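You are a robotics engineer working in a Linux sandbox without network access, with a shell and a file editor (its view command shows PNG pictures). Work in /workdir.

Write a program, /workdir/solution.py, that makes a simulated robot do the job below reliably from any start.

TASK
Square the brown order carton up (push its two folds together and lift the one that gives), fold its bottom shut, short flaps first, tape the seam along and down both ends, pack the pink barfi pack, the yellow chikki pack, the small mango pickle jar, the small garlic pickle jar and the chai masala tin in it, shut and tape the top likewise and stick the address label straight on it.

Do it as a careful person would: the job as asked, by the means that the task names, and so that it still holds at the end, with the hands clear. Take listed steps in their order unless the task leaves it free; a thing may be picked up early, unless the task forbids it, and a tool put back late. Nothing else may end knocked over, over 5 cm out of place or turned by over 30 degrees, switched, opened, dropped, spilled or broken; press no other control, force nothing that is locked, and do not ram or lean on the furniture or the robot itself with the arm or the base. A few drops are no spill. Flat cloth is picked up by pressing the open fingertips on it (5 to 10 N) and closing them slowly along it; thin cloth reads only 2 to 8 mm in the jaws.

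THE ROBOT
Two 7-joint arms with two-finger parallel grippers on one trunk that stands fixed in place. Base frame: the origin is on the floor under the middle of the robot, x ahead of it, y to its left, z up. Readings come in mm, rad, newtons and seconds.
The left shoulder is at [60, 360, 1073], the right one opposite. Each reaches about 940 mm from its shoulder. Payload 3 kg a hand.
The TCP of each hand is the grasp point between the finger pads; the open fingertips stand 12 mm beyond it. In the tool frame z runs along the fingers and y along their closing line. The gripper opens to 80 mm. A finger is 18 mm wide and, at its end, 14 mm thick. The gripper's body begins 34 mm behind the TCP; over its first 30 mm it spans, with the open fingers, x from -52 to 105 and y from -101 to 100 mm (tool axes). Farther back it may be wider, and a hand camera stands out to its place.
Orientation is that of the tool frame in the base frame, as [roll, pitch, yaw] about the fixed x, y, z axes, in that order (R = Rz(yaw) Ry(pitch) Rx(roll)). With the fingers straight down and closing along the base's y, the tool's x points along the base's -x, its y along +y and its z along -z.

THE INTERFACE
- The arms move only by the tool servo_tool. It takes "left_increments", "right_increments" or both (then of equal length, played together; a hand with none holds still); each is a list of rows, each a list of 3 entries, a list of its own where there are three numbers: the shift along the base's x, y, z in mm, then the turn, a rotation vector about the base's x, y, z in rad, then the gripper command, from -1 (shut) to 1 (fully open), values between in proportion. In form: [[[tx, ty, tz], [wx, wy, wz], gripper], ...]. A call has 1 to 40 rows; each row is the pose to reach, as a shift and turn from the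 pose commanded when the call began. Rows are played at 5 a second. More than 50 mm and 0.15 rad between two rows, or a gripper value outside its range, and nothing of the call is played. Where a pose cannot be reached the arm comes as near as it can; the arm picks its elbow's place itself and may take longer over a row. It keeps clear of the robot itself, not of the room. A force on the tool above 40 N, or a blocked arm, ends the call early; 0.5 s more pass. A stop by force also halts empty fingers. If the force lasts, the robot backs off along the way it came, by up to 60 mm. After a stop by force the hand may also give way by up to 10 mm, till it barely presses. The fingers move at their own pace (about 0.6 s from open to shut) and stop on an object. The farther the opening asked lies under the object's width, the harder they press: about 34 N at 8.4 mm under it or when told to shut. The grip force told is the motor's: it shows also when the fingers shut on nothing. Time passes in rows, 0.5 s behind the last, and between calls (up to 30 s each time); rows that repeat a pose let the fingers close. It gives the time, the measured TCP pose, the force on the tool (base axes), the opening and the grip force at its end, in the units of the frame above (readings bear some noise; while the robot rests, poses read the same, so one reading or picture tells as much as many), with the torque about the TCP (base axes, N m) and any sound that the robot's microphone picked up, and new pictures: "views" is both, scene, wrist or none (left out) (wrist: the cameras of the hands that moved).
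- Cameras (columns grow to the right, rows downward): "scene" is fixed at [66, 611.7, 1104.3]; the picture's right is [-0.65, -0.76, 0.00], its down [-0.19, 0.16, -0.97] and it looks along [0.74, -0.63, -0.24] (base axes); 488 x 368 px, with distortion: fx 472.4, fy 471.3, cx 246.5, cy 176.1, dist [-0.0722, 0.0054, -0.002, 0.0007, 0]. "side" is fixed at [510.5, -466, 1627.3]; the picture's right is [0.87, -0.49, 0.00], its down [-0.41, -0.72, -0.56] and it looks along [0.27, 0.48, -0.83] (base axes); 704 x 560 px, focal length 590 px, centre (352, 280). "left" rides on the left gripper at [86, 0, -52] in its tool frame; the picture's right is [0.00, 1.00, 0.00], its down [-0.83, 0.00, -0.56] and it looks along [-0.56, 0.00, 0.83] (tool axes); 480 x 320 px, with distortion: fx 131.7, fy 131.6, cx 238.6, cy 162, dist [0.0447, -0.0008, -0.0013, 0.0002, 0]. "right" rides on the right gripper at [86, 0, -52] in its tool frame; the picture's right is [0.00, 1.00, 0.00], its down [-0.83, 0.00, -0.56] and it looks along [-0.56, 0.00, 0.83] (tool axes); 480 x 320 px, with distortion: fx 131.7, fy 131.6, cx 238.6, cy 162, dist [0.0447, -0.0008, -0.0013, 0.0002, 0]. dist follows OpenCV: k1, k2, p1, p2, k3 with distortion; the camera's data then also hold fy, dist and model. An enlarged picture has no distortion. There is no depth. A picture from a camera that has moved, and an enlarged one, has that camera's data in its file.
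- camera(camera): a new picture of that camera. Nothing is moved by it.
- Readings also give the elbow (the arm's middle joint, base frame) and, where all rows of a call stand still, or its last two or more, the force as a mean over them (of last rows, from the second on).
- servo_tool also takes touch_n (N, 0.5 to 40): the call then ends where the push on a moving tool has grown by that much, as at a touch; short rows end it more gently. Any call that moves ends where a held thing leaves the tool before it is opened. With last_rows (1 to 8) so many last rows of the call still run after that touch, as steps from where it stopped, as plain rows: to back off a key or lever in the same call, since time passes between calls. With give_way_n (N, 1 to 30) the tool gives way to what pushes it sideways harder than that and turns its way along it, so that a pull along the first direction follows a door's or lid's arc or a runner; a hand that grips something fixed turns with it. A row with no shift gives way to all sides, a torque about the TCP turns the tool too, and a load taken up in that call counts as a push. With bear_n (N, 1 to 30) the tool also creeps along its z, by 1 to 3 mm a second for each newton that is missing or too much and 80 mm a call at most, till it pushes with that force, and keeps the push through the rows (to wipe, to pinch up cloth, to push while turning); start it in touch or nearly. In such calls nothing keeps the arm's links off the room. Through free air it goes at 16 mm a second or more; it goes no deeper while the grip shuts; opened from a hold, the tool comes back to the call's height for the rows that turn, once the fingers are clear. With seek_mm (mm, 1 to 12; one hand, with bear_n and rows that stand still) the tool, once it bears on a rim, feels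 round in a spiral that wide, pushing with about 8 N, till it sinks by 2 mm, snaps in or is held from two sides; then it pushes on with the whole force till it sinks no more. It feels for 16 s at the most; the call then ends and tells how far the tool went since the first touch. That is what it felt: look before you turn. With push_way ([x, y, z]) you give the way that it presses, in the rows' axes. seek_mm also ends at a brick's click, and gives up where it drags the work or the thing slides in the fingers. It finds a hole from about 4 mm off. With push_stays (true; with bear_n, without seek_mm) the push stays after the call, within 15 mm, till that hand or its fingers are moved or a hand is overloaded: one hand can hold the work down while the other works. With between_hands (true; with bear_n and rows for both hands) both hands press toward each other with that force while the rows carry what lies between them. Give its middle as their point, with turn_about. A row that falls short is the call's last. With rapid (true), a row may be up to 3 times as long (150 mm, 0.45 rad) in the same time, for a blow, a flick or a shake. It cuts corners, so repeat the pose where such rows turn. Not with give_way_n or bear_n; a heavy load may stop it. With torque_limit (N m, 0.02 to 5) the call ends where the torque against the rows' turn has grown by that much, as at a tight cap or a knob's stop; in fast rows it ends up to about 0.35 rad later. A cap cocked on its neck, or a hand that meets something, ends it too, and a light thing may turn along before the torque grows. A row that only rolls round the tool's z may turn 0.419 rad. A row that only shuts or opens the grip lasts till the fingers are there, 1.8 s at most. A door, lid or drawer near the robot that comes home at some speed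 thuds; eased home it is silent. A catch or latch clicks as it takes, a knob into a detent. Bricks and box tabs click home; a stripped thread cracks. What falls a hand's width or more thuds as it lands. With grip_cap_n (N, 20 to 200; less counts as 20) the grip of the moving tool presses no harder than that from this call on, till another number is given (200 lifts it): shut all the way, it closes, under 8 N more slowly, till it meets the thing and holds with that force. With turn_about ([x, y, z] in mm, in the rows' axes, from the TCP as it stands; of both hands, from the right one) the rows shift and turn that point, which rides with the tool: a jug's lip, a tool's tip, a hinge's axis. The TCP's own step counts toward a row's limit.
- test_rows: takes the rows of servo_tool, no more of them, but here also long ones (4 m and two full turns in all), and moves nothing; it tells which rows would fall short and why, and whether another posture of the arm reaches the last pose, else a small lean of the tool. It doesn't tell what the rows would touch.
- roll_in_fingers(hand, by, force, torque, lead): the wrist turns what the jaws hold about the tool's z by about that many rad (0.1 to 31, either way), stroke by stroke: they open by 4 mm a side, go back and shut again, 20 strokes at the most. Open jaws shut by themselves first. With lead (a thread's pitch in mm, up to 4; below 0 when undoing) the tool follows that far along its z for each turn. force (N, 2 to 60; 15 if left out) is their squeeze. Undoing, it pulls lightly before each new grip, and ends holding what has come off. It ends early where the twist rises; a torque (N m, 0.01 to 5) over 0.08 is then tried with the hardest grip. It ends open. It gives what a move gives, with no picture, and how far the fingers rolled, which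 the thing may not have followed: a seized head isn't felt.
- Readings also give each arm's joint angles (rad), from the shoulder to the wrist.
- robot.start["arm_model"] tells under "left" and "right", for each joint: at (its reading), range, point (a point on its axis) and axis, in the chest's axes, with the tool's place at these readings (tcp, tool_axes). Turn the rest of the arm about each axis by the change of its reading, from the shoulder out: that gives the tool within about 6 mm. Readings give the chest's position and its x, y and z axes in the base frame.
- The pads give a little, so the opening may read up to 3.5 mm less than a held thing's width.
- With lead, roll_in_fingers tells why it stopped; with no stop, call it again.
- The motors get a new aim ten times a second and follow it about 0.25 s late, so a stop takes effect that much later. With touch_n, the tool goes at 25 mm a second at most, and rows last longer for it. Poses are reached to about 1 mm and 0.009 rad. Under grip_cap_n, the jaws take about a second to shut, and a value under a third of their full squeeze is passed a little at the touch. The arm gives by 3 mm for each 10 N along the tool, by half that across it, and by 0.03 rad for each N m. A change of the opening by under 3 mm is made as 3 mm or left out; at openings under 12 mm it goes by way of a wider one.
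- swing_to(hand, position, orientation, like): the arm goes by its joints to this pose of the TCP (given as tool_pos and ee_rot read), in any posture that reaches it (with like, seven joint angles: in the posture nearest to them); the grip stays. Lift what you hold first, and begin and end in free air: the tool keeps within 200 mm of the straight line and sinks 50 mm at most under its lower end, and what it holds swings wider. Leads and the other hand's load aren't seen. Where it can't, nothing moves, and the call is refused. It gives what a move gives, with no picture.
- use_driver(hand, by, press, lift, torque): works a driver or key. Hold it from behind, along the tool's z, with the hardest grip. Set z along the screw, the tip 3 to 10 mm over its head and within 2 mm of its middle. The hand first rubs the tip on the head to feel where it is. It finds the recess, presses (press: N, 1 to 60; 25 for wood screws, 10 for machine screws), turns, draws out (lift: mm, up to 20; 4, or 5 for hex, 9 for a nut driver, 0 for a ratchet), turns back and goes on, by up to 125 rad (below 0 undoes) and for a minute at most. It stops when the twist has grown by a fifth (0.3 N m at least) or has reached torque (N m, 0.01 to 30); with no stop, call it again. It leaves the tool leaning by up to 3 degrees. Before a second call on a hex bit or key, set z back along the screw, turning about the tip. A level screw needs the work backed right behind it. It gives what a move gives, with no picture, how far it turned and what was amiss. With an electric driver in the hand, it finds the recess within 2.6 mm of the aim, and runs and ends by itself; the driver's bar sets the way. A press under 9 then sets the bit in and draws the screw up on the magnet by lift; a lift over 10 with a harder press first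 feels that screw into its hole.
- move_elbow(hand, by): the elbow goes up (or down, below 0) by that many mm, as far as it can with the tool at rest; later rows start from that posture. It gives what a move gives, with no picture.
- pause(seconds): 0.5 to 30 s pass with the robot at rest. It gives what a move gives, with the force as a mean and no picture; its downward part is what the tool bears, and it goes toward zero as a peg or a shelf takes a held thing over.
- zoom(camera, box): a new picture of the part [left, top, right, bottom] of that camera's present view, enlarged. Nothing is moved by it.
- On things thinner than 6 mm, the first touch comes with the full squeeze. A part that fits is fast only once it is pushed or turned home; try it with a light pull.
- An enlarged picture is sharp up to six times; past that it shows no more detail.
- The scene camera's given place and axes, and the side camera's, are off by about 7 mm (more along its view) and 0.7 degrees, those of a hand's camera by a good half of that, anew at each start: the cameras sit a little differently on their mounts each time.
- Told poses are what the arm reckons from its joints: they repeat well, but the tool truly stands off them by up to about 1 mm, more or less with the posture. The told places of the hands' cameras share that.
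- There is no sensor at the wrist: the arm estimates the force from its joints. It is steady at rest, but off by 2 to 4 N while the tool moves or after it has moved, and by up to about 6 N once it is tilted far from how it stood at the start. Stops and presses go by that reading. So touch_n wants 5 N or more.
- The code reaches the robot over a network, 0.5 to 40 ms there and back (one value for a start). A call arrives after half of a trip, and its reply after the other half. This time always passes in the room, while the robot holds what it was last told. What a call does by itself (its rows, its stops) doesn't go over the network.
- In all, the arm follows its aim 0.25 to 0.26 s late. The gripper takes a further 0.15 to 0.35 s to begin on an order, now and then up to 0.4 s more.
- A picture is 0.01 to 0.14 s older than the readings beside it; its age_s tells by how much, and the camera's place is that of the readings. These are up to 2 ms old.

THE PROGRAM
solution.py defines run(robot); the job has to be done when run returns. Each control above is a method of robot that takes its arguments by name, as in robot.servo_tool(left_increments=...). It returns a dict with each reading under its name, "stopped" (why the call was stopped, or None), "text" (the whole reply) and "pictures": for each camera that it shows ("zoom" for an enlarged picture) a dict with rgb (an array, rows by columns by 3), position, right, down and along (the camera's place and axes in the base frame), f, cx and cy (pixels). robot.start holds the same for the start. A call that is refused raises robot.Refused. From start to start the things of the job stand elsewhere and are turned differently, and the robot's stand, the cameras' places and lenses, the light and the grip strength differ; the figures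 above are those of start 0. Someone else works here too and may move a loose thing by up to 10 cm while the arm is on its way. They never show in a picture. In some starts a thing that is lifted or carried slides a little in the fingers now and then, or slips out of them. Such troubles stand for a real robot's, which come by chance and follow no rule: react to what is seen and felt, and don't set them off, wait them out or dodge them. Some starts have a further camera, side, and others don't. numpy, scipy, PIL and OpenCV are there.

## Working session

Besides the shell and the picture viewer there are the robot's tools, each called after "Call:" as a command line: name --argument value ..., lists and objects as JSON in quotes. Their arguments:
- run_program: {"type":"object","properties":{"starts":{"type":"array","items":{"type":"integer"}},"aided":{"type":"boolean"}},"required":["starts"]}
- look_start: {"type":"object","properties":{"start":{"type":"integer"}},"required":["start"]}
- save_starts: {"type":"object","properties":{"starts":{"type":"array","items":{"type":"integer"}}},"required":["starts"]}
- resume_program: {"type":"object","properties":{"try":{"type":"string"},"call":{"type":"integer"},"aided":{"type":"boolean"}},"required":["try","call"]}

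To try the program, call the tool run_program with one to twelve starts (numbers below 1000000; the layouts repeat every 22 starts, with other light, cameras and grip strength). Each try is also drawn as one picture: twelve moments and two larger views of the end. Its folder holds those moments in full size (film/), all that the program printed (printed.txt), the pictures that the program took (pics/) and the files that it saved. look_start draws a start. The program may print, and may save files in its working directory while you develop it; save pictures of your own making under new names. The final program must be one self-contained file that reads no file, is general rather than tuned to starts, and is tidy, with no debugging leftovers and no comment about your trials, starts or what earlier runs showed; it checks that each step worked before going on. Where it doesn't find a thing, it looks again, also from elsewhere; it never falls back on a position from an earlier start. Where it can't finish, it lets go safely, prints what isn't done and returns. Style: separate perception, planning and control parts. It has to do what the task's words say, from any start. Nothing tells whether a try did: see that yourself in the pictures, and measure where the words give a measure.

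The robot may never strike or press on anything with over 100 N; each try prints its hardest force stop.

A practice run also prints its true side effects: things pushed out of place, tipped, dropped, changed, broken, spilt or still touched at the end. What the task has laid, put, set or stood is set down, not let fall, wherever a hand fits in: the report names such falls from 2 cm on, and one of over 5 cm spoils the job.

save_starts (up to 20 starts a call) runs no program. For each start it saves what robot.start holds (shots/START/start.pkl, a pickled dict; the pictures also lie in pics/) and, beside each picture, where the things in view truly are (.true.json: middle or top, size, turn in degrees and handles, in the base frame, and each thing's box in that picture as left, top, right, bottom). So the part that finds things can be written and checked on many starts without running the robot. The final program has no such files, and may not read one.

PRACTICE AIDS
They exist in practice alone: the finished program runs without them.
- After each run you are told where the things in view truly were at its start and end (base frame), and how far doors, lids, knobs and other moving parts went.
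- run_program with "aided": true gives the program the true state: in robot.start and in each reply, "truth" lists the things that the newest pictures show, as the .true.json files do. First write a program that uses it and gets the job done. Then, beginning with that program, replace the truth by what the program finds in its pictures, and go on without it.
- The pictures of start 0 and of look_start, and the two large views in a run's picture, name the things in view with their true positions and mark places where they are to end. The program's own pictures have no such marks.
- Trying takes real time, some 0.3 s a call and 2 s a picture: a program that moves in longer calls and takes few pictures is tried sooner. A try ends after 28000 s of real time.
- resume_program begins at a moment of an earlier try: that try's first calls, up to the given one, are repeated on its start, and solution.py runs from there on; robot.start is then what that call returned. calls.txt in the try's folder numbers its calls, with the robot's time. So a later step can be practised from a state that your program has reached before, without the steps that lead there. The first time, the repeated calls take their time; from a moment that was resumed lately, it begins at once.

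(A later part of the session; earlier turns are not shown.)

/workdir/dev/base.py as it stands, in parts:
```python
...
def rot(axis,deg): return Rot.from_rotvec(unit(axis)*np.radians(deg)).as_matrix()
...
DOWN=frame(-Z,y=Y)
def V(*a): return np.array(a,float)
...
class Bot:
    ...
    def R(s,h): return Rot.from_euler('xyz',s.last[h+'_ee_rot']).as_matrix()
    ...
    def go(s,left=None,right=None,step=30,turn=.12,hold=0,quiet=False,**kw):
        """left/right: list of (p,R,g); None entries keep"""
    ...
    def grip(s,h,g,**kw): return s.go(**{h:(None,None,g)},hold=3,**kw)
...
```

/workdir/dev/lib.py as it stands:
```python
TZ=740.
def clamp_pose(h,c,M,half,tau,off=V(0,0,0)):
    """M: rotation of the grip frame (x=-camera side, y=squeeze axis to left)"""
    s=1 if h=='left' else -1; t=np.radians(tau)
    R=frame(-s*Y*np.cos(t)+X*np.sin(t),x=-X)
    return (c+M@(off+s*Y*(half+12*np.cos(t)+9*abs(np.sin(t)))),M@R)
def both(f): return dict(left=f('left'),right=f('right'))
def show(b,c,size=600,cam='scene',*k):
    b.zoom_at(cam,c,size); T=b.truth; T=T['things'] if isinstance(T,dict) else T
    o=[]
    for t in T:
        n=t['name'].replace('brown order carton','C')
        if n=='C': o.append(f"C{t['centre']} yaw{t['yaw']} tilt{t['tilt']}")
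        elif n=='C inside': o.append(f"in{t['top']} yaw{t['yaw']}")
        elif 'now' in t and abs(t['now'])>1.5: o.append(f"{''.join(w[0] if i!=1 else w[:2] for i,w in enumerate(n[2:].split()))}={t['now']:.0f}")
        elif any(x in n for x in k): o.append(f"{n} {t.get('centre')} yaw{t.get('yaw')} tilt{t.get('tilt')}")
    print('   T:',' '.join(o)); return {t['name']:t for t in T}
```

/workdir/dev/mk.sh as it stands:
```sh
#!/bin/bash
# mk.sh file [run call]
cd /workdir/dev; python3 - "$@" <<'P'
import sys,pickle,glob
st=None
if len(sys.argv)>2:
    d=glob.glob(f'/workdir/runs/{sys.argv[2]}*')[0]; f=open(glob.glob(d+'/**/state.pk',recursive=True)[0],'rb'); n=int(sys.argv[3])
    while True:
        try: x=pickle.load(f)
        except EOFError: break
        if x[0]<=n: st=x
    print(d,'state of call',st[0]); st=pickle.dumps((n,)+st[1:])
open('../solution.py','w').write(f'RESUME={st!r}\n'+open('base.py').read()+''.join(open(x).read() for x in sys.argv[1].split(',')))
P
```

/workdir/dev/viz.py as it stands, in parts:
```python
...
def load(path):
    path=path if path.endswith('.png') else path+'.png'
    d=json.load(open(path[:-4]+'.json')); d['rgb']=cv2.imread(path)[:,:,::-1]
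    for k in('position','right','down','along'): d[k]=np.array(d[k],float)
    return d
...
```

View /tmp/a.png

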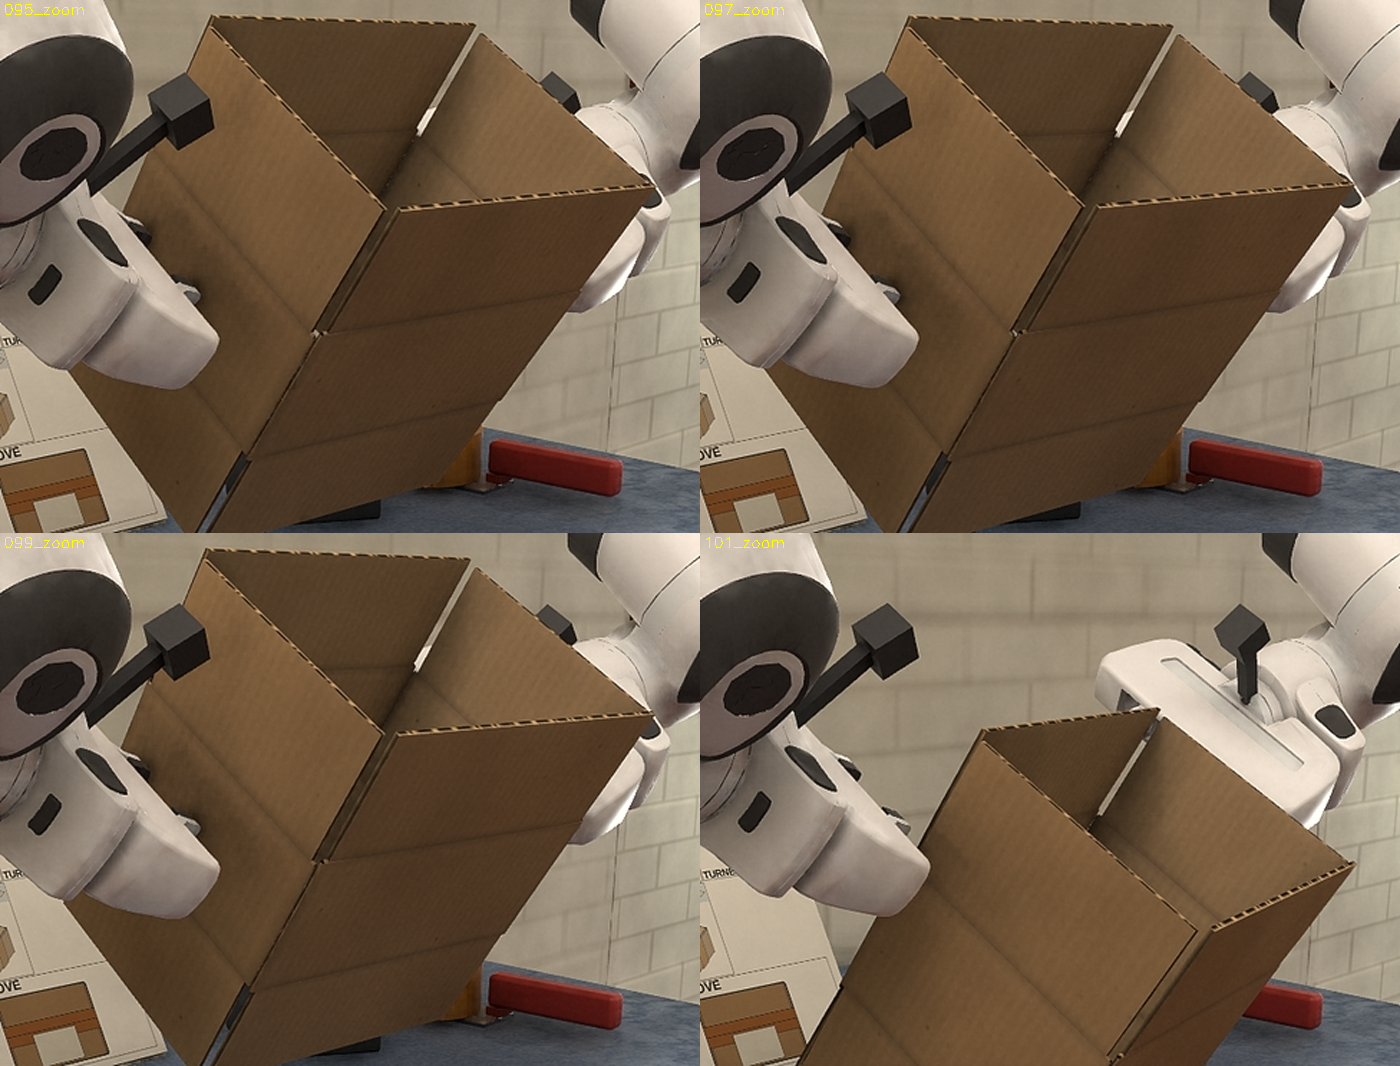

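```bash
cd /workdir; cat > dev/lay.py <<'P'
import json,glob,numpy as np,cv2
im=np.full((620,1200,3),255,np.uint8)
def px(x,y): return (int(520-y),int(1100-x))
def rect(c,sx,sy,yaw,col,off=(0,0)):
    a=np.radians(yaw); R=np.array([[np.cos(a),-np.sin(a)],[np.sin(a),np.cos(a)]])
    P=[np.array(c[:2])+R@(np.array([i*sx/2,j*sy/2])+off) for i,j in((1,1),(1,-1),(-1,-1),(-1,1))]
    cv2.polylines(im,[np.array([px(*p) for p in P])],True,col,1)
for s in range(20):
    T={}
    for f in glob.glob(f'shots/{s}/pics/*.true.json'):
        t=json.load(open(f)); t=t['things'] if isinstance(t,dict) else t
        T.update({x['name']:x for x in t})
    c=T['brown order carton']; rect(c['centre'],410,272,c['yaw'],(60,120,180),(85,0))
    for n,t in T.items():
        if any(k in n for k in('pack','jar','tin')): rect(t['centre'],*t['size'][:2],t['yaw'],(0,170,0))
    l=T.get('address label')
    if l: rect(l['centre'],76,114,l['yaw'],(255,0,0)); rect(l['centre'],120,118,l['yaw'],(0,0,0),(0,26))
    print(s,c['centre'][:2],c['yaw'],l and (l['centre'][:2],l['yaw']),[(n,t['centre'],t['yaw']) for n,t in T.items() if 'gun' in n or 'card' in n],[f.split('_')[-1][:4] for f in glob.glob(f'shots/{s}/pics/*.png') if 'side' in f])
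for x in range(500,1101,100): cv2.line(im,px(x,520),px(x,-680),(220,220,220)); cv2.putText(im,str(x),px(x,515),0,.4,(0,0,0))
for y in range(-600,501,100): cv2.line(im,px(490,y),px(1100,y),(220,220,220)); cv2.putText(im,str(y),px(490,y),0,.4,(0,0,0))
cv2.imwrite('/tmp/a.png',im)
P
python3 dev/lay.py
```

```text
0 [666.0, 41.0] -91.0 ([885.0, -272.0], -120.0) [] ['side']
1 [719.0, 32.0] -88.0 ([909.0, -258.0], -91.0) [] ['side']
2 [708.0, 62.0] -93.0 ([748.0, -311.0], -86.0) [] ['side']
3 [736.0, 10.0] -104.0 ([888.0, -275.0], -95.0) [] ['side']
4 [737.0, 11.0] -106.0 ([832.0, -308.0], -89.0) [] ['side']
5 [722.0, 62.0] -87.0 ([911.0, -274.0], -82.0) [] ['side']
6 [691.0, 17.0] -86.0 ([912.0, -354.0], -88.0) [] ['side']
7 [721.0, 48.0] -97.0 ([833.0, -321.0], -83.0) [('red tape gun', [766.0, -480.0, 769.0], 9.0)] ['side']
8 [700.0, 55.0] -96.0 ([899.0, -205.0], -106.0) [] ['side']
9 [729.0, 22.0] -94.0 ([919.0, -222.0], -85.0) [] ['side']
10 [736.0, 47.0] -87.0 ([772.0, -304.0], -88.0) [] ['side']
11 [696.0, 47.0] -92.0 ([799.0, -324.0], -89.0) [] ['side']
12 [695.0, 50.0] -94.0 ([854.0, -319.0], -87.0) [] ['side']
13 [710.0, 24.0] -96.0 ([884.0, -297.0], -65.0) [] ['side']
14 [670.0, 40.0] -95.0 ([884.0, -292.0], -72.0) [] ['side']Traceback (most recent call last):
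  File "/workdir/dev/lay.py", line 13, in <module>
    c=T['brown order carton']; rect(c['centre'],410,272,c['yaw'],(60,120,180),(85,0))
      ~^^^^^^^^^^^^^^^^^^^^^^
KeyError: 'brown order carton'
```

View /tmp/a.png

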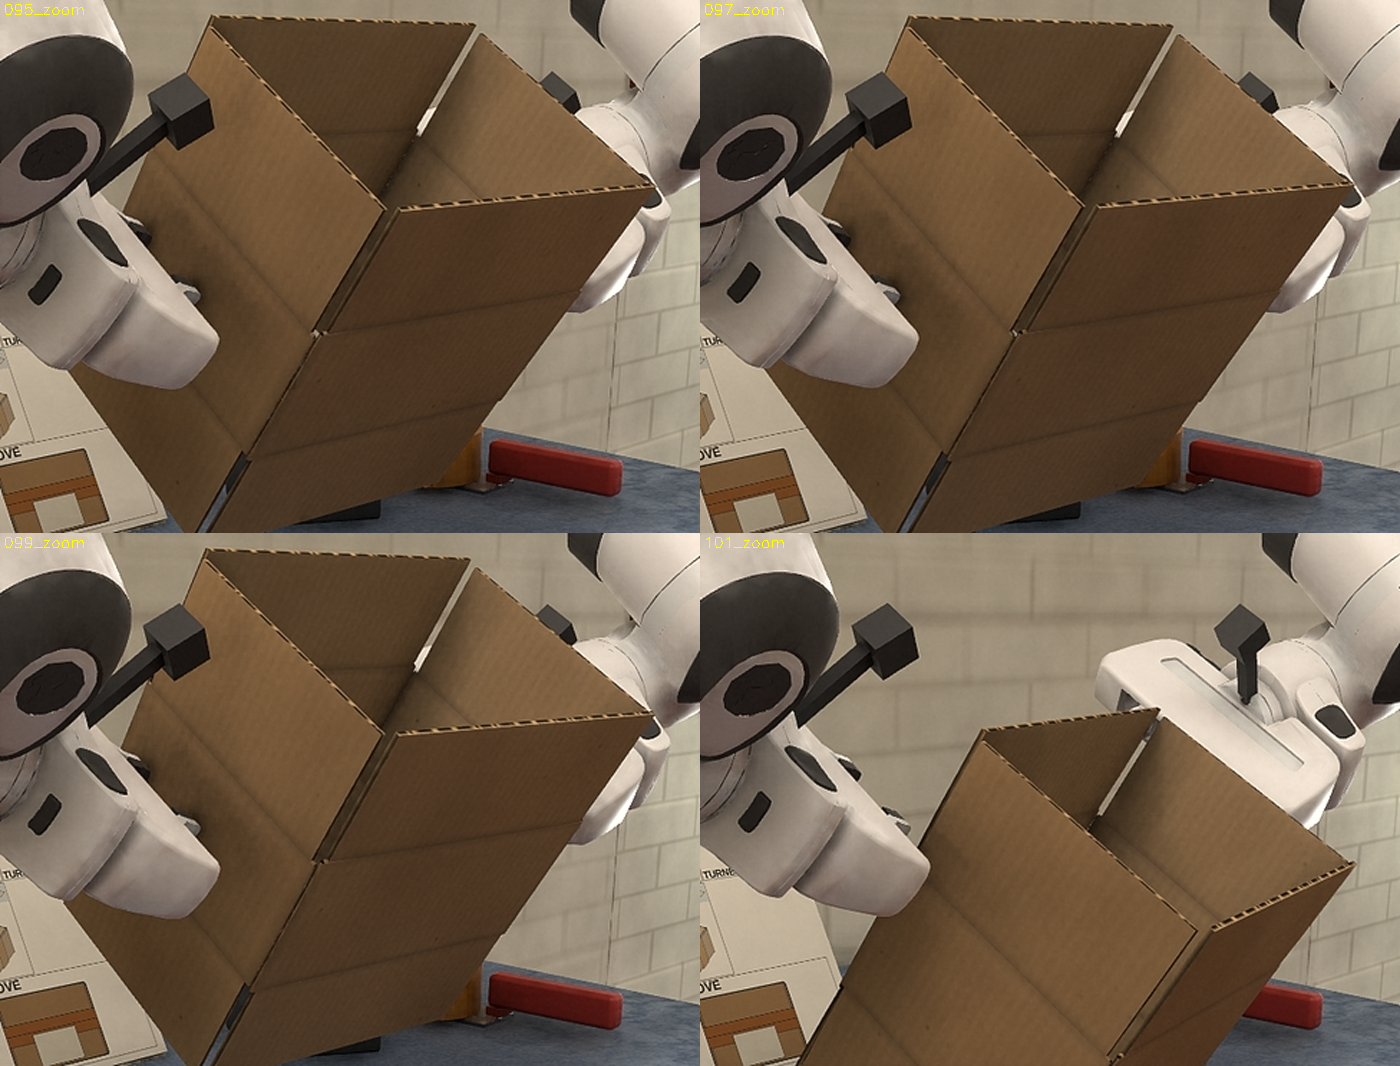

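```bash
cd /workdir; sed -i "s/    c=T\['brown order carton'\];/    if 'brown order carton' not in T: continue\n    c=T['brown order carton'];/; s/^    print(s,/    if s>14: print(s,/" dev/lay.py; python3 dev/lay.py
```

```text
16 [673.0, 57.0] -73.0 ([763.0, -310.0], -87.0) [] ['side']
17 [668.0, 33.0] -89.0 ([881.0, -273.0], -108.0) [] ['side']
18 [721.0, 49.0] -96.0 ([895.0, -228.0], -109.0) [] ['side']
19 [702.0, 31.0] -82.0 ([831.0, -318.0], -76.0) [] ['side']
```

View /tmp/a.png

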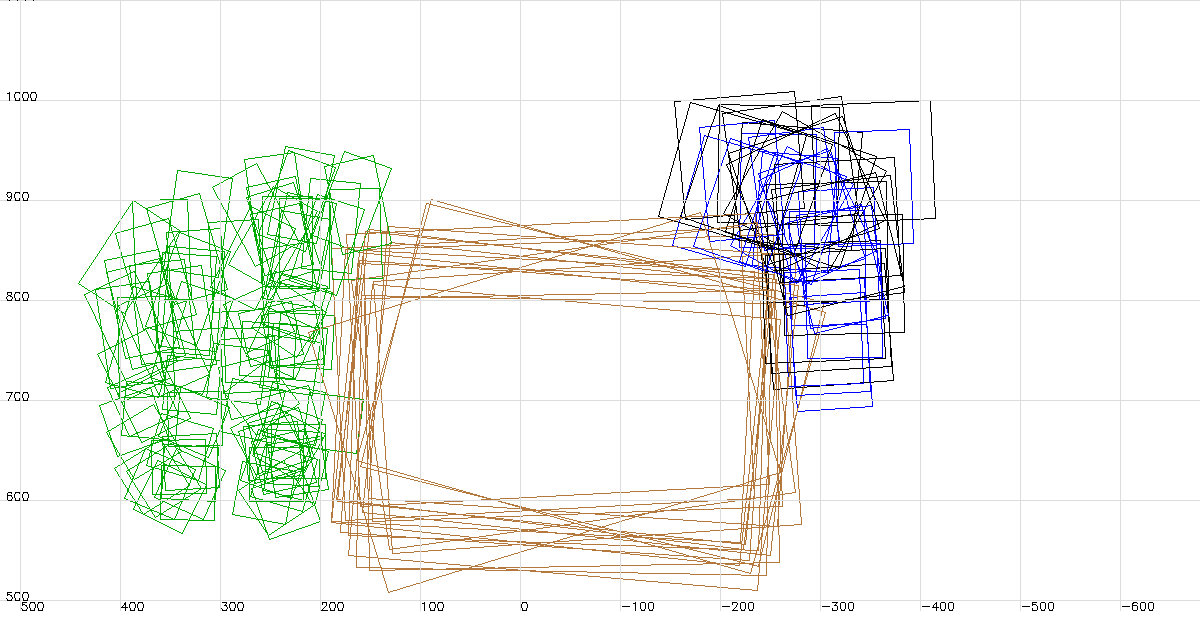

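```bash
cd /workdir/dev; cat > e10.py <<'P'
def run(robot):
    b=Bot(robot)
    C=rot(Z,-1); off=V(0,0,32)
    def low(a):
        t=np.radians(a); return V(661+a/90*29,-125,740+8+136.5*np.sin(t)+88.5*np.cos(t))
    b.go(**both(lambda h:[clamp_pose(h,V(661,-125,828.5),C,117,20,off)]),step=2,hold=1)
    b.go(**both(lambda h:[clamp_pose(h,low(a),C@rot(Y,a),117,20,off) for a in range(0,91,10)]),step=15,turn=.1,hold=1)
    c=V(690,-125,876.5); M=C@rot(Y,90)
    b.go(**both(lambda h:[clamp_pose(h,c,M,117,20,off)]),step=3,hold=1); show(b,c)
    b.go(**both(lambda h:[clamp_pose(h,c,M,130,20,off),clamp_pose(h,c+V(0,0,20),M,190,20,off)]),step=10,quiet=True); T=show(b,c)
    b.go(left=[(V(690,200,1080),),(V(650,100,1120),rot(Z,90)@DOWN,-.2)],right=[(V(690,-400,1050),),(V(600,-400,1050),DOWN)],quiet=True)
    t=T['brown order carton']; C=rot(Z,t['yaw']+90); c=V(*t['centre'])+C@V(86.75,0,0)
    R=C@rot(Z,90)@DOWN; p=c+C@V(-86.75,0,136.5-16)
    b.go(left=[(p+V(0,0,50),R,-.2),(p,)],step=20,hold=1); b.grip('left',-1); show(b,c)
    c1=V(690,-50,c[2]); A=90+t['yaw']+90
    W=[(c+(c1-c)*k+rot(Z,-A*k)@(p-c)+V(0,0,1),rot(Z,-A*k)@R) for k in np.linspace(0,1,10)]
    b.go(left=W,step=10,turn=.08,hold=2); show(b,c)
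    b.go(left=(W[-1][0]-V(0,0,1),),step=3,hold=2); b.grip('left',-.2,quiet=True)
    b.go(left=(W[-1][0]+V(0,0,80),),quiet=True); show(b,c)
P
./mk.sh lib.py,e10.py 027 44
```

```text
/workdir/runs/027_start0 state of call 44
```

Call:
resume_program --try "027_start0" --call 44 --aided true

```text
start 0: the program ran to its end; ended at 181 s after 16 calls; force stops 0; side effects: none; picture: runs/033_start0/film.png
truly, at the start (base frame, mm): brown order carton middle [666.0, 41.0, 742.0], turned -91.0 degrees; pink barfi pack middle [820.0, 323.0, 758.0], turned 4.0 degrees; brown order carton inside top [622.0, 42.0, 828.0], turned -91.0 degrees; yellow chikki pack middle [874.0, 240.0, 755.0], turned 12.0 degrees; small mango pickle jar middle [638.0, 236.0, 761.0], turned -77.0 degrees; small garlic pickle jar middle [715.0, 328.0, 761.0], turned -95.0 degrees; chai masala tin middle [759.0, 214.0, 761.0], turned -94.0 degrees; address label middle [885.0, -272.0, 815.0], turned -120.0 degrees; brown order carton back bottom flap middle [569.0, -127.0, 752.0], turned to 0.0 degrees (shut 90.0, open 0.0); brown order carton right bottom flap middle [572.0, -162.0, 745.0], turned to -0.0 degrees (shut 90.0, open 0.0); brown order carton back wall middle [663.0, -129.0, 752.0], turned to 178.0 degrees (shut 90.0, open 0.0); brown order carton front bottom flap middle [573.0, 43.0, 742.0], turned to 0.0 degrees (shut 90.0, open 0.0); brown order carton right wall middle [662.0, -164.0, 745.0], turned to 2.0 degrees (shut 90.0, open 0.0); brown order carton left bottom flap middle [577.0, 78.0, 749.0], turned to 0.0 degrees (shut 90.0, open 0.0); brown order carton left wall middle [667.0, 76.0, 749.0], turned to 2.0 degrees (shut 90.0, open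 0.0); brown order carton back top flap middle [757.0, -131.0, 752.0], turned to 0.0 degrees (shut 90.0, open 0.0)
truly, at the end (base frame, mm): brown order carton middle [627.0, -124.0, 876.0], turned -71.0 degrees; pink barfi pack middle [820.0, 323.0, 758.0], turned 4.0 degrees; brown order carton inside top [709.0, -96.0, 921.0], turned -71.0 degrees; yellow chikki pack middle [874.0, 240.0, 755.0], turned 12.0 degrees; small mango pickle jar middle [638.0, 236.0, 761.0], turned -77.0 degrees; small garlic pickle jar middle [715.0, 328.0, 761.0], turned -95.0 degrees; chai masala tin middle [759.0, 214.0, 761.0], turned -93.0 degrees; address label middle [885.0, -272.0, 815.0], turned -120.0 degrees; brown order carton left bottom flap middle [675.0, -10.0, 966.0], turned to 1.0 degrees (shut 90.0, open 0.0); brown order carton right bottom flap middle [752.0, -240.0, 966.0], turned to 0.2 degrees (shut 90.0, open 0.0); brown order carton front bottom flap middle [627.0, -124.0, 970.0], turned to 0.0 degrees (shut 90.0, open 0.0); brown order carton left wall middle [675.0, -9.0, 876.0], turned to 70.3 degrees (shut 90.0, open 0.0); brown order carton back bottom flap middle [800.0, -125.0, 970.0], turned to 0.0 degrees (shut 90.0, open 0.0); brown order carton right wall middle [752.0, -240.0, 876.0], turned to 70.3 degrees (shut 90.0, open 0.0); brown order carton back wall middle [800.0, -125.0, 876.0], turned to 109.7 degrees (shut 90.0, open 0.0); brown order carton right top flap middle [752.0, -240.0, 787.0], turned to 0.0 degrees (shut 90.0, open 0.0)
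truly, parts that move: brown order carton back bottom flap turns from 90 (shut) to 0 (open) degrees: 0 at the start, 0 to 0 on the way, 0 at the end; brown order carton right bottom flap turns from 90 (shut) to 0 (open) degrees: -0 at the start, -0 to 0.2 on the way, 0.2 at the end; brown order carton back wall turns from 90 (shut) to 0 (open) degrees: 178 at the start, 88.9 to 178 on the way, 109.7 at the end; brown order carton front bottom flap turns from 90 (shut) to 0 (open) degrees: 0 at the start, 0 to 0 on the way, 0 at the end; brown order carton right wall turns from 90 (shut) to 0 (open) degrees: 2 at the start, 2 to 91.1 on the way, 70.3 at the end; brown order carton left bottom flap turns from 90 (shut) to 0 (open) degrees: 0 at the start, 0 to 1 on the way, 1 at the end; brown order carton left wall turns from 90 (shut) to 0 (open) degrees: 2 at the start, 2 to 91.1 on the way, 70.3 at the end; brown order carton back top flap turns from 90 (shut) to 0 (open) degrees: 0 at the start, -0.9 to 0 on the way, -0.3 at the end
#45 t=152 l [665.8  13.5 860.5] e[2.5 7.2 0. ] a0.7 F[ 2.2 12.2 -1.7] w40.5 r [ 657.7 -262.4  860.3] e[-1.  -6.1 -0.2] a0.3 F[  0.5 -12.6  -1.3] w40.0  
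#46 t=157 l [725.2   6.7 884. ] e[ 0.9  0.9 -0.5] a0.4 F[ 2.4  0.7 -5.1] w40.0 r [ 718.9 -256.2  884.6] e[-0.8  0.7  0.1] a0.3 F[ 1.6 -2.2 -0.7] w40.0  
#47 t=158 l [725.2   6.9 876.3] e[ 0.9  1.1 -0.2] a0.4 F[ 2.6  0.7 -3.9] w40.0 r [ 719.3 -256.2  876.1] e[-0.4  0.7 -0.4] a0.3 F[ 0.4 -2.5  0. ] w40.0  
   T: C[627.0, -124.0, 876.0] yaw-71.0 tilt90 in[709.0, -96.0, 921.0] yaw-71.0 rwa=70 lwa=70 bwa=110
   T: C[627.0, -124.0, 876.0] yaw-71.0 tilt90 in[709.0, -96.0, 921.0] yaw-71.0 rwa=70 lwa=70 bwa=110
#52 t=169 l [ 629.3  -98.4 1054.6] e[ 2.3 25.6 58.1] a2.4 F[-1.4 -0.1 -0.2] w32.0  left hand out of reach, approached as far as the arm can: row 11 (row 11: joint 7 at its end (1 is at the shoulder); short by 7.0 mm and 0.017 rad)
#53 t=171 l [ 630.8  -96.8 1054.3] e[ 3.8 27.2 57.8] a2.2 F[-1.8 -0.9 -0.5] w0.0  
   T: C[627.0, -124.0, 876.0] yaw-71.0 tilt90 in[709.0, -96.0, 921.0] yaw-71.0 lwa=70 bwa=110 rwa=70
#55 t=177 l [ 693.1   63.6 1055.4] e[ 3.1 26.8 57.9] a2.3 F[-0.1 -1.6 -1.2] w0.0  
   T: C[627.0, -124.0, 876.0] yaw-71.0 tilt90 in[709.0, -96.0, 921.0] yaw-71.0 lwa=70 rwa=70 bwa=110
#57 t=178 l [ 692.9   63.5 1054.2] e[ 2.9 26.7 57.7] a2.3 F[ 0.1 -1.5 -1.3] w0.0  
   T: C[627.0, -124.0, 876.0] yaw-71.0 tilt90 in[709.0, -96.0, 921.0] yaw-71.0 lwa=70 rwa=70 bwa=110
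```

```bash
cd /workdir; sed -n '/^def run/,$p' runs/026_start0/solution.py | cut -c1-250; cat runs/026_start0/printed.txt | cut -c1-200; cat runs/023_start0/printed.txt | cut -c1-200 | head -16; cat runs/008_start0/printed.txt | cut -c1-200 | head -8;  sed -n '/^def run/,$p' runs/008_start0/solution.py | cut -c1-200 | head -14
```

```text
def run(robot):
    b=Bot(robot)
    def look(*k): b.zoom_at('scene',P(0,-100,90),600); T=b.tell('right wall',*k); print('     ',T.get('brown order carton right wall',{}).get('pivot'))
    Rr=rot(X,7)@rot(Z,90)@DOWN
    def rt(th,d):
        t=np.radians(th); r=170-d
        return (P(*(V(0,SH+2-120-r*np.cos(t)-3.5*np.sin(t),3.5+r*np.sin(t))-Rr@V(-9,0,12))),C@Rr)
    b.go(left=[st(t,SH)[0] for t in(83,90)],right=[rt(83,12),rt(90,14)],step=6,hold=2); look()
    b.go(right=rt(90,45),step=6,hold=2)
    b.go(right=rt(90,62),step=3,touch_n=9); b.go(right=(b.cmd['right'][0]-V(0,0,2),),hold=2)
    l0=b.cmd['left'][0]
    def top(th,pre):
        t=np.radians(th); return (P(0,SH+75-170*np.cos(t),7+(170-pre)*np.sin(t)+12),RL,.2)
    b.go(left=[(l0+V(0,15,8),),(l0+V(0,30,80),),(l0+V(0,30,200),RL),top(90,-15)],step=25,quiet=True); look()
    b.go(left=top(90,3),step=4,hold=2)
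    r0=b.cmd['right'][0]
    b.go(right=[(r0+V(0,-10,10),),(r0+V(0,-100,60),)],step=20); look()
    pre=lambda th: np.interp(th,[90,115,135],[3,3,1])
    for mx,n in((160,0),(160,1),(168,1)):
        b.go(left=[top(t,pre(t)) for t in(95,100,110,120,130,140,150,mx)],step=12,hold=2); look()
        if b.last['stopped']: return
        for k in range(n): robot.pause(seconds=30); b.n+=1
        b.go(left=[top(t,pre(t)) for t in(150,140,130,120,110,100,90)]+[top(90,-15)],step=12,hold=4); look()
        T=b.tell('right wall'); th=T['brown order carton right wall']['now']
        if th<75: break
        b.go(left=[top(th,-15),top(th,3),top((th+90)/2,3)],step=6,quiet=True)
#16 t=30 l [668.6  92.9 761.4] e[ 0.7  0.6 -0.4] a0.3 F[ 0.1  2.2 -1.9] w48.1 r [ 663.3 -202.6  910.8] e[ 0.5 -0.7  0.5] a0.2 F[ 0.1 -4.4 -1.9] w48.1  
   T: right wall=79.7
      [664.0, -184.0, 777.0]
#18 t=32 r [ 662.7 -202.8  879.2] e[-0.1 -0.9 -0.1] a0.1 F[ 0.5 -5.4 -2. ] w48.1  
#19 t=33 r [ 663.6 -203.   877.8] e[ 0.8 -1.1 15.5] a0.2 F[ 0.1 -3.1 -3. ] w48.1 stopped in row 3 (right hand): the force on the tool changed by as much as was asked; the  
#20 t=34 r [ 663.2 -203.   877.7] e[-0.4  0.   1.9] a0.2 F[ 0.2 -3.5  0.7] w48.1  
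   T: right wall=87.2
      [664.0, -182.0, 743.0]
#23 t=40 l [667.3   5.5 929.6] e[0.9 0.5 3.6] a0.4 F[-2.1  0.7  5.1] w47.8  
#24 t=42 r [ 662.8 -302.5  936.6] e[-0.8  0.5  0.8] a0.1 F[ 0.3  1.2 -0.9] w48.1  
   T: right wall=86.9
      [664.0, -182.0, 743.0]
#26 t=47 l [670.8 165.4 821.6] e[1.6 0.7 4.8] a1.0 F[-3.1  0.3  9.9] w47.6  
   T: right wall=135.0
      [659.0, -173.0, 873.0]
#28 t=53 l [666.7   6.5 943.4] e[ 0.3  1.5 -0.6] a0.4 F[-1.9 -0.4 -2. ] w48.1  
   T: right wall=83.0
      [663.0, -218.0, 743.0]
   T: right wall=83.0
#31 t=61 l [669.8 165.8 816.1] e[ 0.6  1.1 -0.7] a0.4 F[ 1.5  0.4 -1.5] w48.1  
   T: right wall=134.0
      [662.0, -196.0, 864.0]
#34 t=97 l [667.5   6.  943.7] e[ 1.1  1.  -0.3] a0.4 F[-1.5 -0.8 -1.2] w48.1  
   T: right wall=91.0
      [660.0, -236.0, 743.0]
   T: right wall=91.0
#37 t=105 l [669.9 172.2 793.8] e[ 0.6  0.9 -0.3] a0.4 F[-2.1 -0.1 -1.4] w48.1  
   T: right wall=128.5
      [662.0, -186.0, 898.0]
#40 t=142 l [666.9   5.8 943.6] e[ 0.5  0.8 -0.4] a0.4 F[ 0.4  0.7 -1.8] w48.1  
   T: right wall=91.1
      [661.0, -246.0, 744.0]
   T: right wall=91.1
#7 t=16 l [669.7 167.9 754.1] e[0.5 3.7 0.1] a0.1 F[ 0.   5.7 -1.3] w48.1 r [ 662.  -247.8  810.8] e[-0.  -3.8  0. ] a0.3 F[ -0.2 -11.    0.2] w48.1  
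   T: right wall=22.0
      [666.0, -81.0, 743.0]
#9 t=19 l [669.7 171.  753.9] e[ 0.4  1.4 -0.1] a0.2 F[ 0.1  2.4 -1.9] w48.1 r [ 662.8 -218.4  867. ] e[ 0.3 -2.1 -0.4] a0.2 F[-0.2 -5.2 -0.1] w48.1  
   T: right wall=38.2
      [666.0, -79.0, 753.0]
#11 t=23 l [667.9  59.8 753.7] e[ 0.6  0.2 -0.3] a0.1 F[-1.   4.3 -1.8] w48.1 r [ 660.3 -327.8  867.1] e[-0.3 -1.6 -0.3] a0.2 F[ 0.9 -3.1 -3. ] w48.1  
   T: right wall=39.8
      [664.0, -190.0, 751.0]
#13 t=26 l [667.5  63.  755.3] e[ 0.1  0.6 -0.2] a0.3 F[-1.2  1.4 -3.2] w48.1 r [ 661.  -281.3  903.6] e[-0.4 -0.5 -0.4] a0.1 F[-0.3 -3.4 -0.8] w48.1  
   T: right wall=60.6
      [664.0, -189.0, 749.0]
#15 t=28 l [668.2  78.4 758.7] e[0.5 0.8 0.1] a0.4 F[ 0.7  3.6 -0.5] w48.1 r [ 662.2 -236.7  914.8] e[ 0.  -0.8  0.8] a0.2 F[ 0.1 -4.2 -1.9] w48.1  
   T: right wall=77.4
      [664.0, -188.0, 743.0]
#17 t=30 l [668.2  89.2 761.5] e[ 0.3 -3.1 -0.3] a0.7 F[-0.1  1.9 -2.8] w48.1 r [ 662.6 -213.8  891.1] e[ -0.2 -12.3   7.6] a0.8 F[ 0.6 -3.1 -1. ] w48.1 stopped in row 8 (right hand): the force on the
/workdir/runs/008_start0 True
#4 t=12 l [669.6 167.5 754.2] e[ 1.6 10.5  0.2] a0.5 F[ 0.3 19.1  0.1] w48.1 r [ 661.5 -258.4  754.2] e[  0.5 -11.4   0.2] a0.3 F[ -0.1 -23.5   0.1] w48.1  
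   T: right wall=2.0
#6 t=13 l [669.9 167.5 754.2] e[ 1.9 13.5  0.2] a0.7 F[-0.7 25.5  0.8] w48.1 r [ 661.6 -258.2  754.2] e[  0.6 -14.2   0.2] a0.5 F[  0.1 -29.1   0.5] w48.1  
   T: right wall=2.0
#8 t=15 l [670.3 167.5 754.3] e[ 2.4 15.5  0.3] a0.8 F[-1.3 28.4  1.3] w48.1 r [ 661.7 -258.2  754.2] e[  0.6 -16.2   0.2] a0.6 F[ -1.1 -33.    1. ] w48.1  
   T: right wall=2.0
#10 t=16 l [670.7 167.5 754.4] e[ 2.8 17.5  0.4] a1.1 F[-0.5 32.4  1.4] w48.1 r [ 661.8 -258.1  754.2] e[  0.7 -18.1   0.2] a0.6 F[ -1.  -35.8   1.2] w48.1  
def run(robot):
    import os; print(os.getcwd(),os.path.exists('/workdir/dev/base.py'))
    b=Bot(robot)
    C=rot(Z,-1); O=V(666,41,740)
    P=lambda x,y,z: O+C@V(x,y,z)
    RL=C@rot(Z,-90)@DOWN; RR=C@rot(Z,90)@DOWN
    gl=.2
    b.go(left=(P(0,136,120),RL,gl),right=(P(0,-315,120),RR,gl),quiet=True)
    b.go(left=(P(0,136,14),),right=(P(0,-315,14),),step=15,hold=2,quiet=True)
    b.go(left=(P(0,129,14),),right=(P(0,-301,14),),step=3,hold=2,quiet=True)
    for k in (13,16,18,20,22):
        b.go(left=(P(0,129-k,14),),right=(P(0,-301+k,14),),step=1,hold=3)
        b.zoom_at('scene',P(0,-60,60),600); b.tell('right wall')
        if b.last['stopped']: break
```

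```bash
cd /workdir/dev; cat > p1.py <<'P'
def truth(r):
    T=r['truth']; T=T['things'] if isinstance(T,dict) else T
    return {t['name']:t for t in T}
class Lay:
    def __init__(s,O,psi): s.O=V(O[0],O[1],TZ); s.psi=psi; s.C=rot(Z,psi)
    def pose(s,p,R,g=None): return (s.O+s.C@np.array(p,float),s.C@R,g)
    def mix(s,o,k): return Lay(s.O+(o.O-s.O)*k,s.psi+(o.psi-s.psi)*k)
RL=rot(Z,-90)@DOWN; RR=rot(Z,90)@DOWN
def st(L,th,dz=3):
    t=np.radians(th); I=lambda xs,ys: np.interp(th,xs,ys)
    pre=I([2,10,20,35,90],[14,11,5,1.5,1]); tl=I([40,65],[0,14])
    hov=np.radians(I([2,12,30,65,80],[0,0,1.8,1.8,0]))
    Q=lambda y,z: V(0,120+(y*np.cos(hov)+z*np.sin(hov)),z*np.cos(hov)-y*np.sin(hov))
    corner=Q(-240-170*np.cos(t)-3.5*np.sin(t),3.5+170*np.sin(t))+V(0,0,I([2,30],[4.5,3]))
    Rl=rot(X,-tl)@RL
    tip=Rl@V(-9,0,12); z=2+18*np.sin(np.radians(tl))-tip[2]+I([72,85],[0,6]); blk=Rl@V(-52,0,-44)
    y=max(120+I([2,45],[-1.5,2.5])-tip[1],120+3.5/np.sin(t+hov)-(z+blk[2]-3.5)/np.tan(t+hov)-blk[1])
    return L.pose((0,y-pre,z),Rl),L.pose(corner+V(0,-9+pre,0),RR)
def square(b,L,G):
    b.go(left=L.pose((0,136,120),RL,.2),right=L.pose((0,-312,120),RR,.2),quiet=True)
    b.go(left=[L.pose((0,136,14),RL),L.pose((0,129,14),RL)],right=[L.pose((0,-312,14),RR),L.pose((0,-301,14),RR)],step=15,quiet=True)
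    b.go(left=L.pose((0,113.5,14),RL),right=L.pose((0,-284.3,14),RR),step=3,hold=2)
    def play(S): b.go(left=[s[0] for s in S],right=[s[1] for s in S],step=8,hold=2); return not b.last['stopped']
    if not play([st(L,t) for t in range(5,41,5)]): return
    if not play([st(L.mix(G,k),40) for k in np.linspace(0,1,6)]): return
    if not play([st(G,t) for t in(45,50,55,60,65,70,75,78)]): return
    c=G.O+V(0,0,90); show(b,c)
    Rr=rot(X,10)@RR
    def rt(th,d):
        t=np.radians(th); r=170-d
        return G.pose(V(0,2-120-r*np.cos(t)-3.5*np.sin(t),3.5+r*np.sin(t))-Rr@V(-9,0,12),Rr)
    b.go(left=[st(G,t)[0] for t in(83,90)],right=[rt(83,12),rt(90,14)],step=6,quiet=True)
    b.go(right=rt(90,45),step=6,hold=2,quiet=True)
    b.go(right=rt(90,66),step=3,touch_n=12); show(b,c)
    l0=b.cmd['left'][0]
    def top(th,pre):
        t=np.radians(th); return G.pose((0,50-170*np.cos(t),7+(170-pre)*np.sin(t)+12),RL,.2)
    b.go(left=[(l0+V(0,15,8),),(l0+V(0,30,80),),(l0+V(0,30,200),RL),top(90,-15)],step=25,quiet=True)
    b.go(left=top(90,4),step=4,hold=2)
    r0=b.cmd['right'][0]
    b.go(right=[(r0+V(0,-10,10),),(r0+V(0,-100,60),)],step=20,quiet=True)
    b.go(left=[top(t,4) for t in(95,100,110,120,126,131)],step=10,hold=2); show(b,c)
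    b.r.pause(seconds=30); b.n+=1
    b.go(left=[top(t,4) for t in(126,120,110,100,90)]+[top(90,-15)],step=10,hold=4); T=show(b,c)
    return T
def stand(b,T):
    t=T['brown order carton']; C=rot(Z,t['yaw']+90); c0=V(*t['centre'])+V(0,0,86.5); off=V(0,0,32)
    b.go(left=[(c0+V(0,190,180),None,0),clamp_pose('left',c0+V(0,0,60),C,150,20,off)],right=[(c0+V(0,-200,120),None,0),clamp_pose('right',c0+V(0,0,60),C,150,20,off)],quiet=True)
    b.go(**both(lambda h:[clamp_pose(h,c0,C,135,20,off)]),step=15,quiet=True)
    b.go(**both(lambda h:[clamp_pose(h,c0,C,117,20,off)]),step=3,hold=2)
    def low(a):
        t=np.radians(a); return V(c0[0]+a/90*(690-c0[0]),c0[1],740+8+136.5*np.sin(t)+88.5*np.cos(t))
    for aa in((0,10,20,30,40,50),(60,70,80,90)):
        b.go(**both(lambda h:[clamp_pose(h,low(a),C@rot(Y,a),117,20,off) for a in aa]),step=15,turn=.1,hold=1); show(b,low(45))
    c=low(90)-V(0,0,8); M=C@rot(Y,90)
    b.go(**both(lambda h:[clamp_pose(h,c,M,117,20,off)]),step=3,hold=1)
    b.go(**both(lambda h:[clamp_pose(h,c,M,130,20,off),clamp_pose(h,c+V(0,0,20),M,190,20,off)]),step=10,quiet=True); return show(b,c)
P
cat > r1.py <<'P'
def run(robot):
    b=Bot(robot); t=truth(robot.start)['brown order carton']
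    T=square(b,Lay(t['centre'],t['yaw']+90),Lay((650,-60),0))
    if T: stand(b,T)
P
./mk.sh lib.py,p1.py,r1.py
```

```text
(no output)
```

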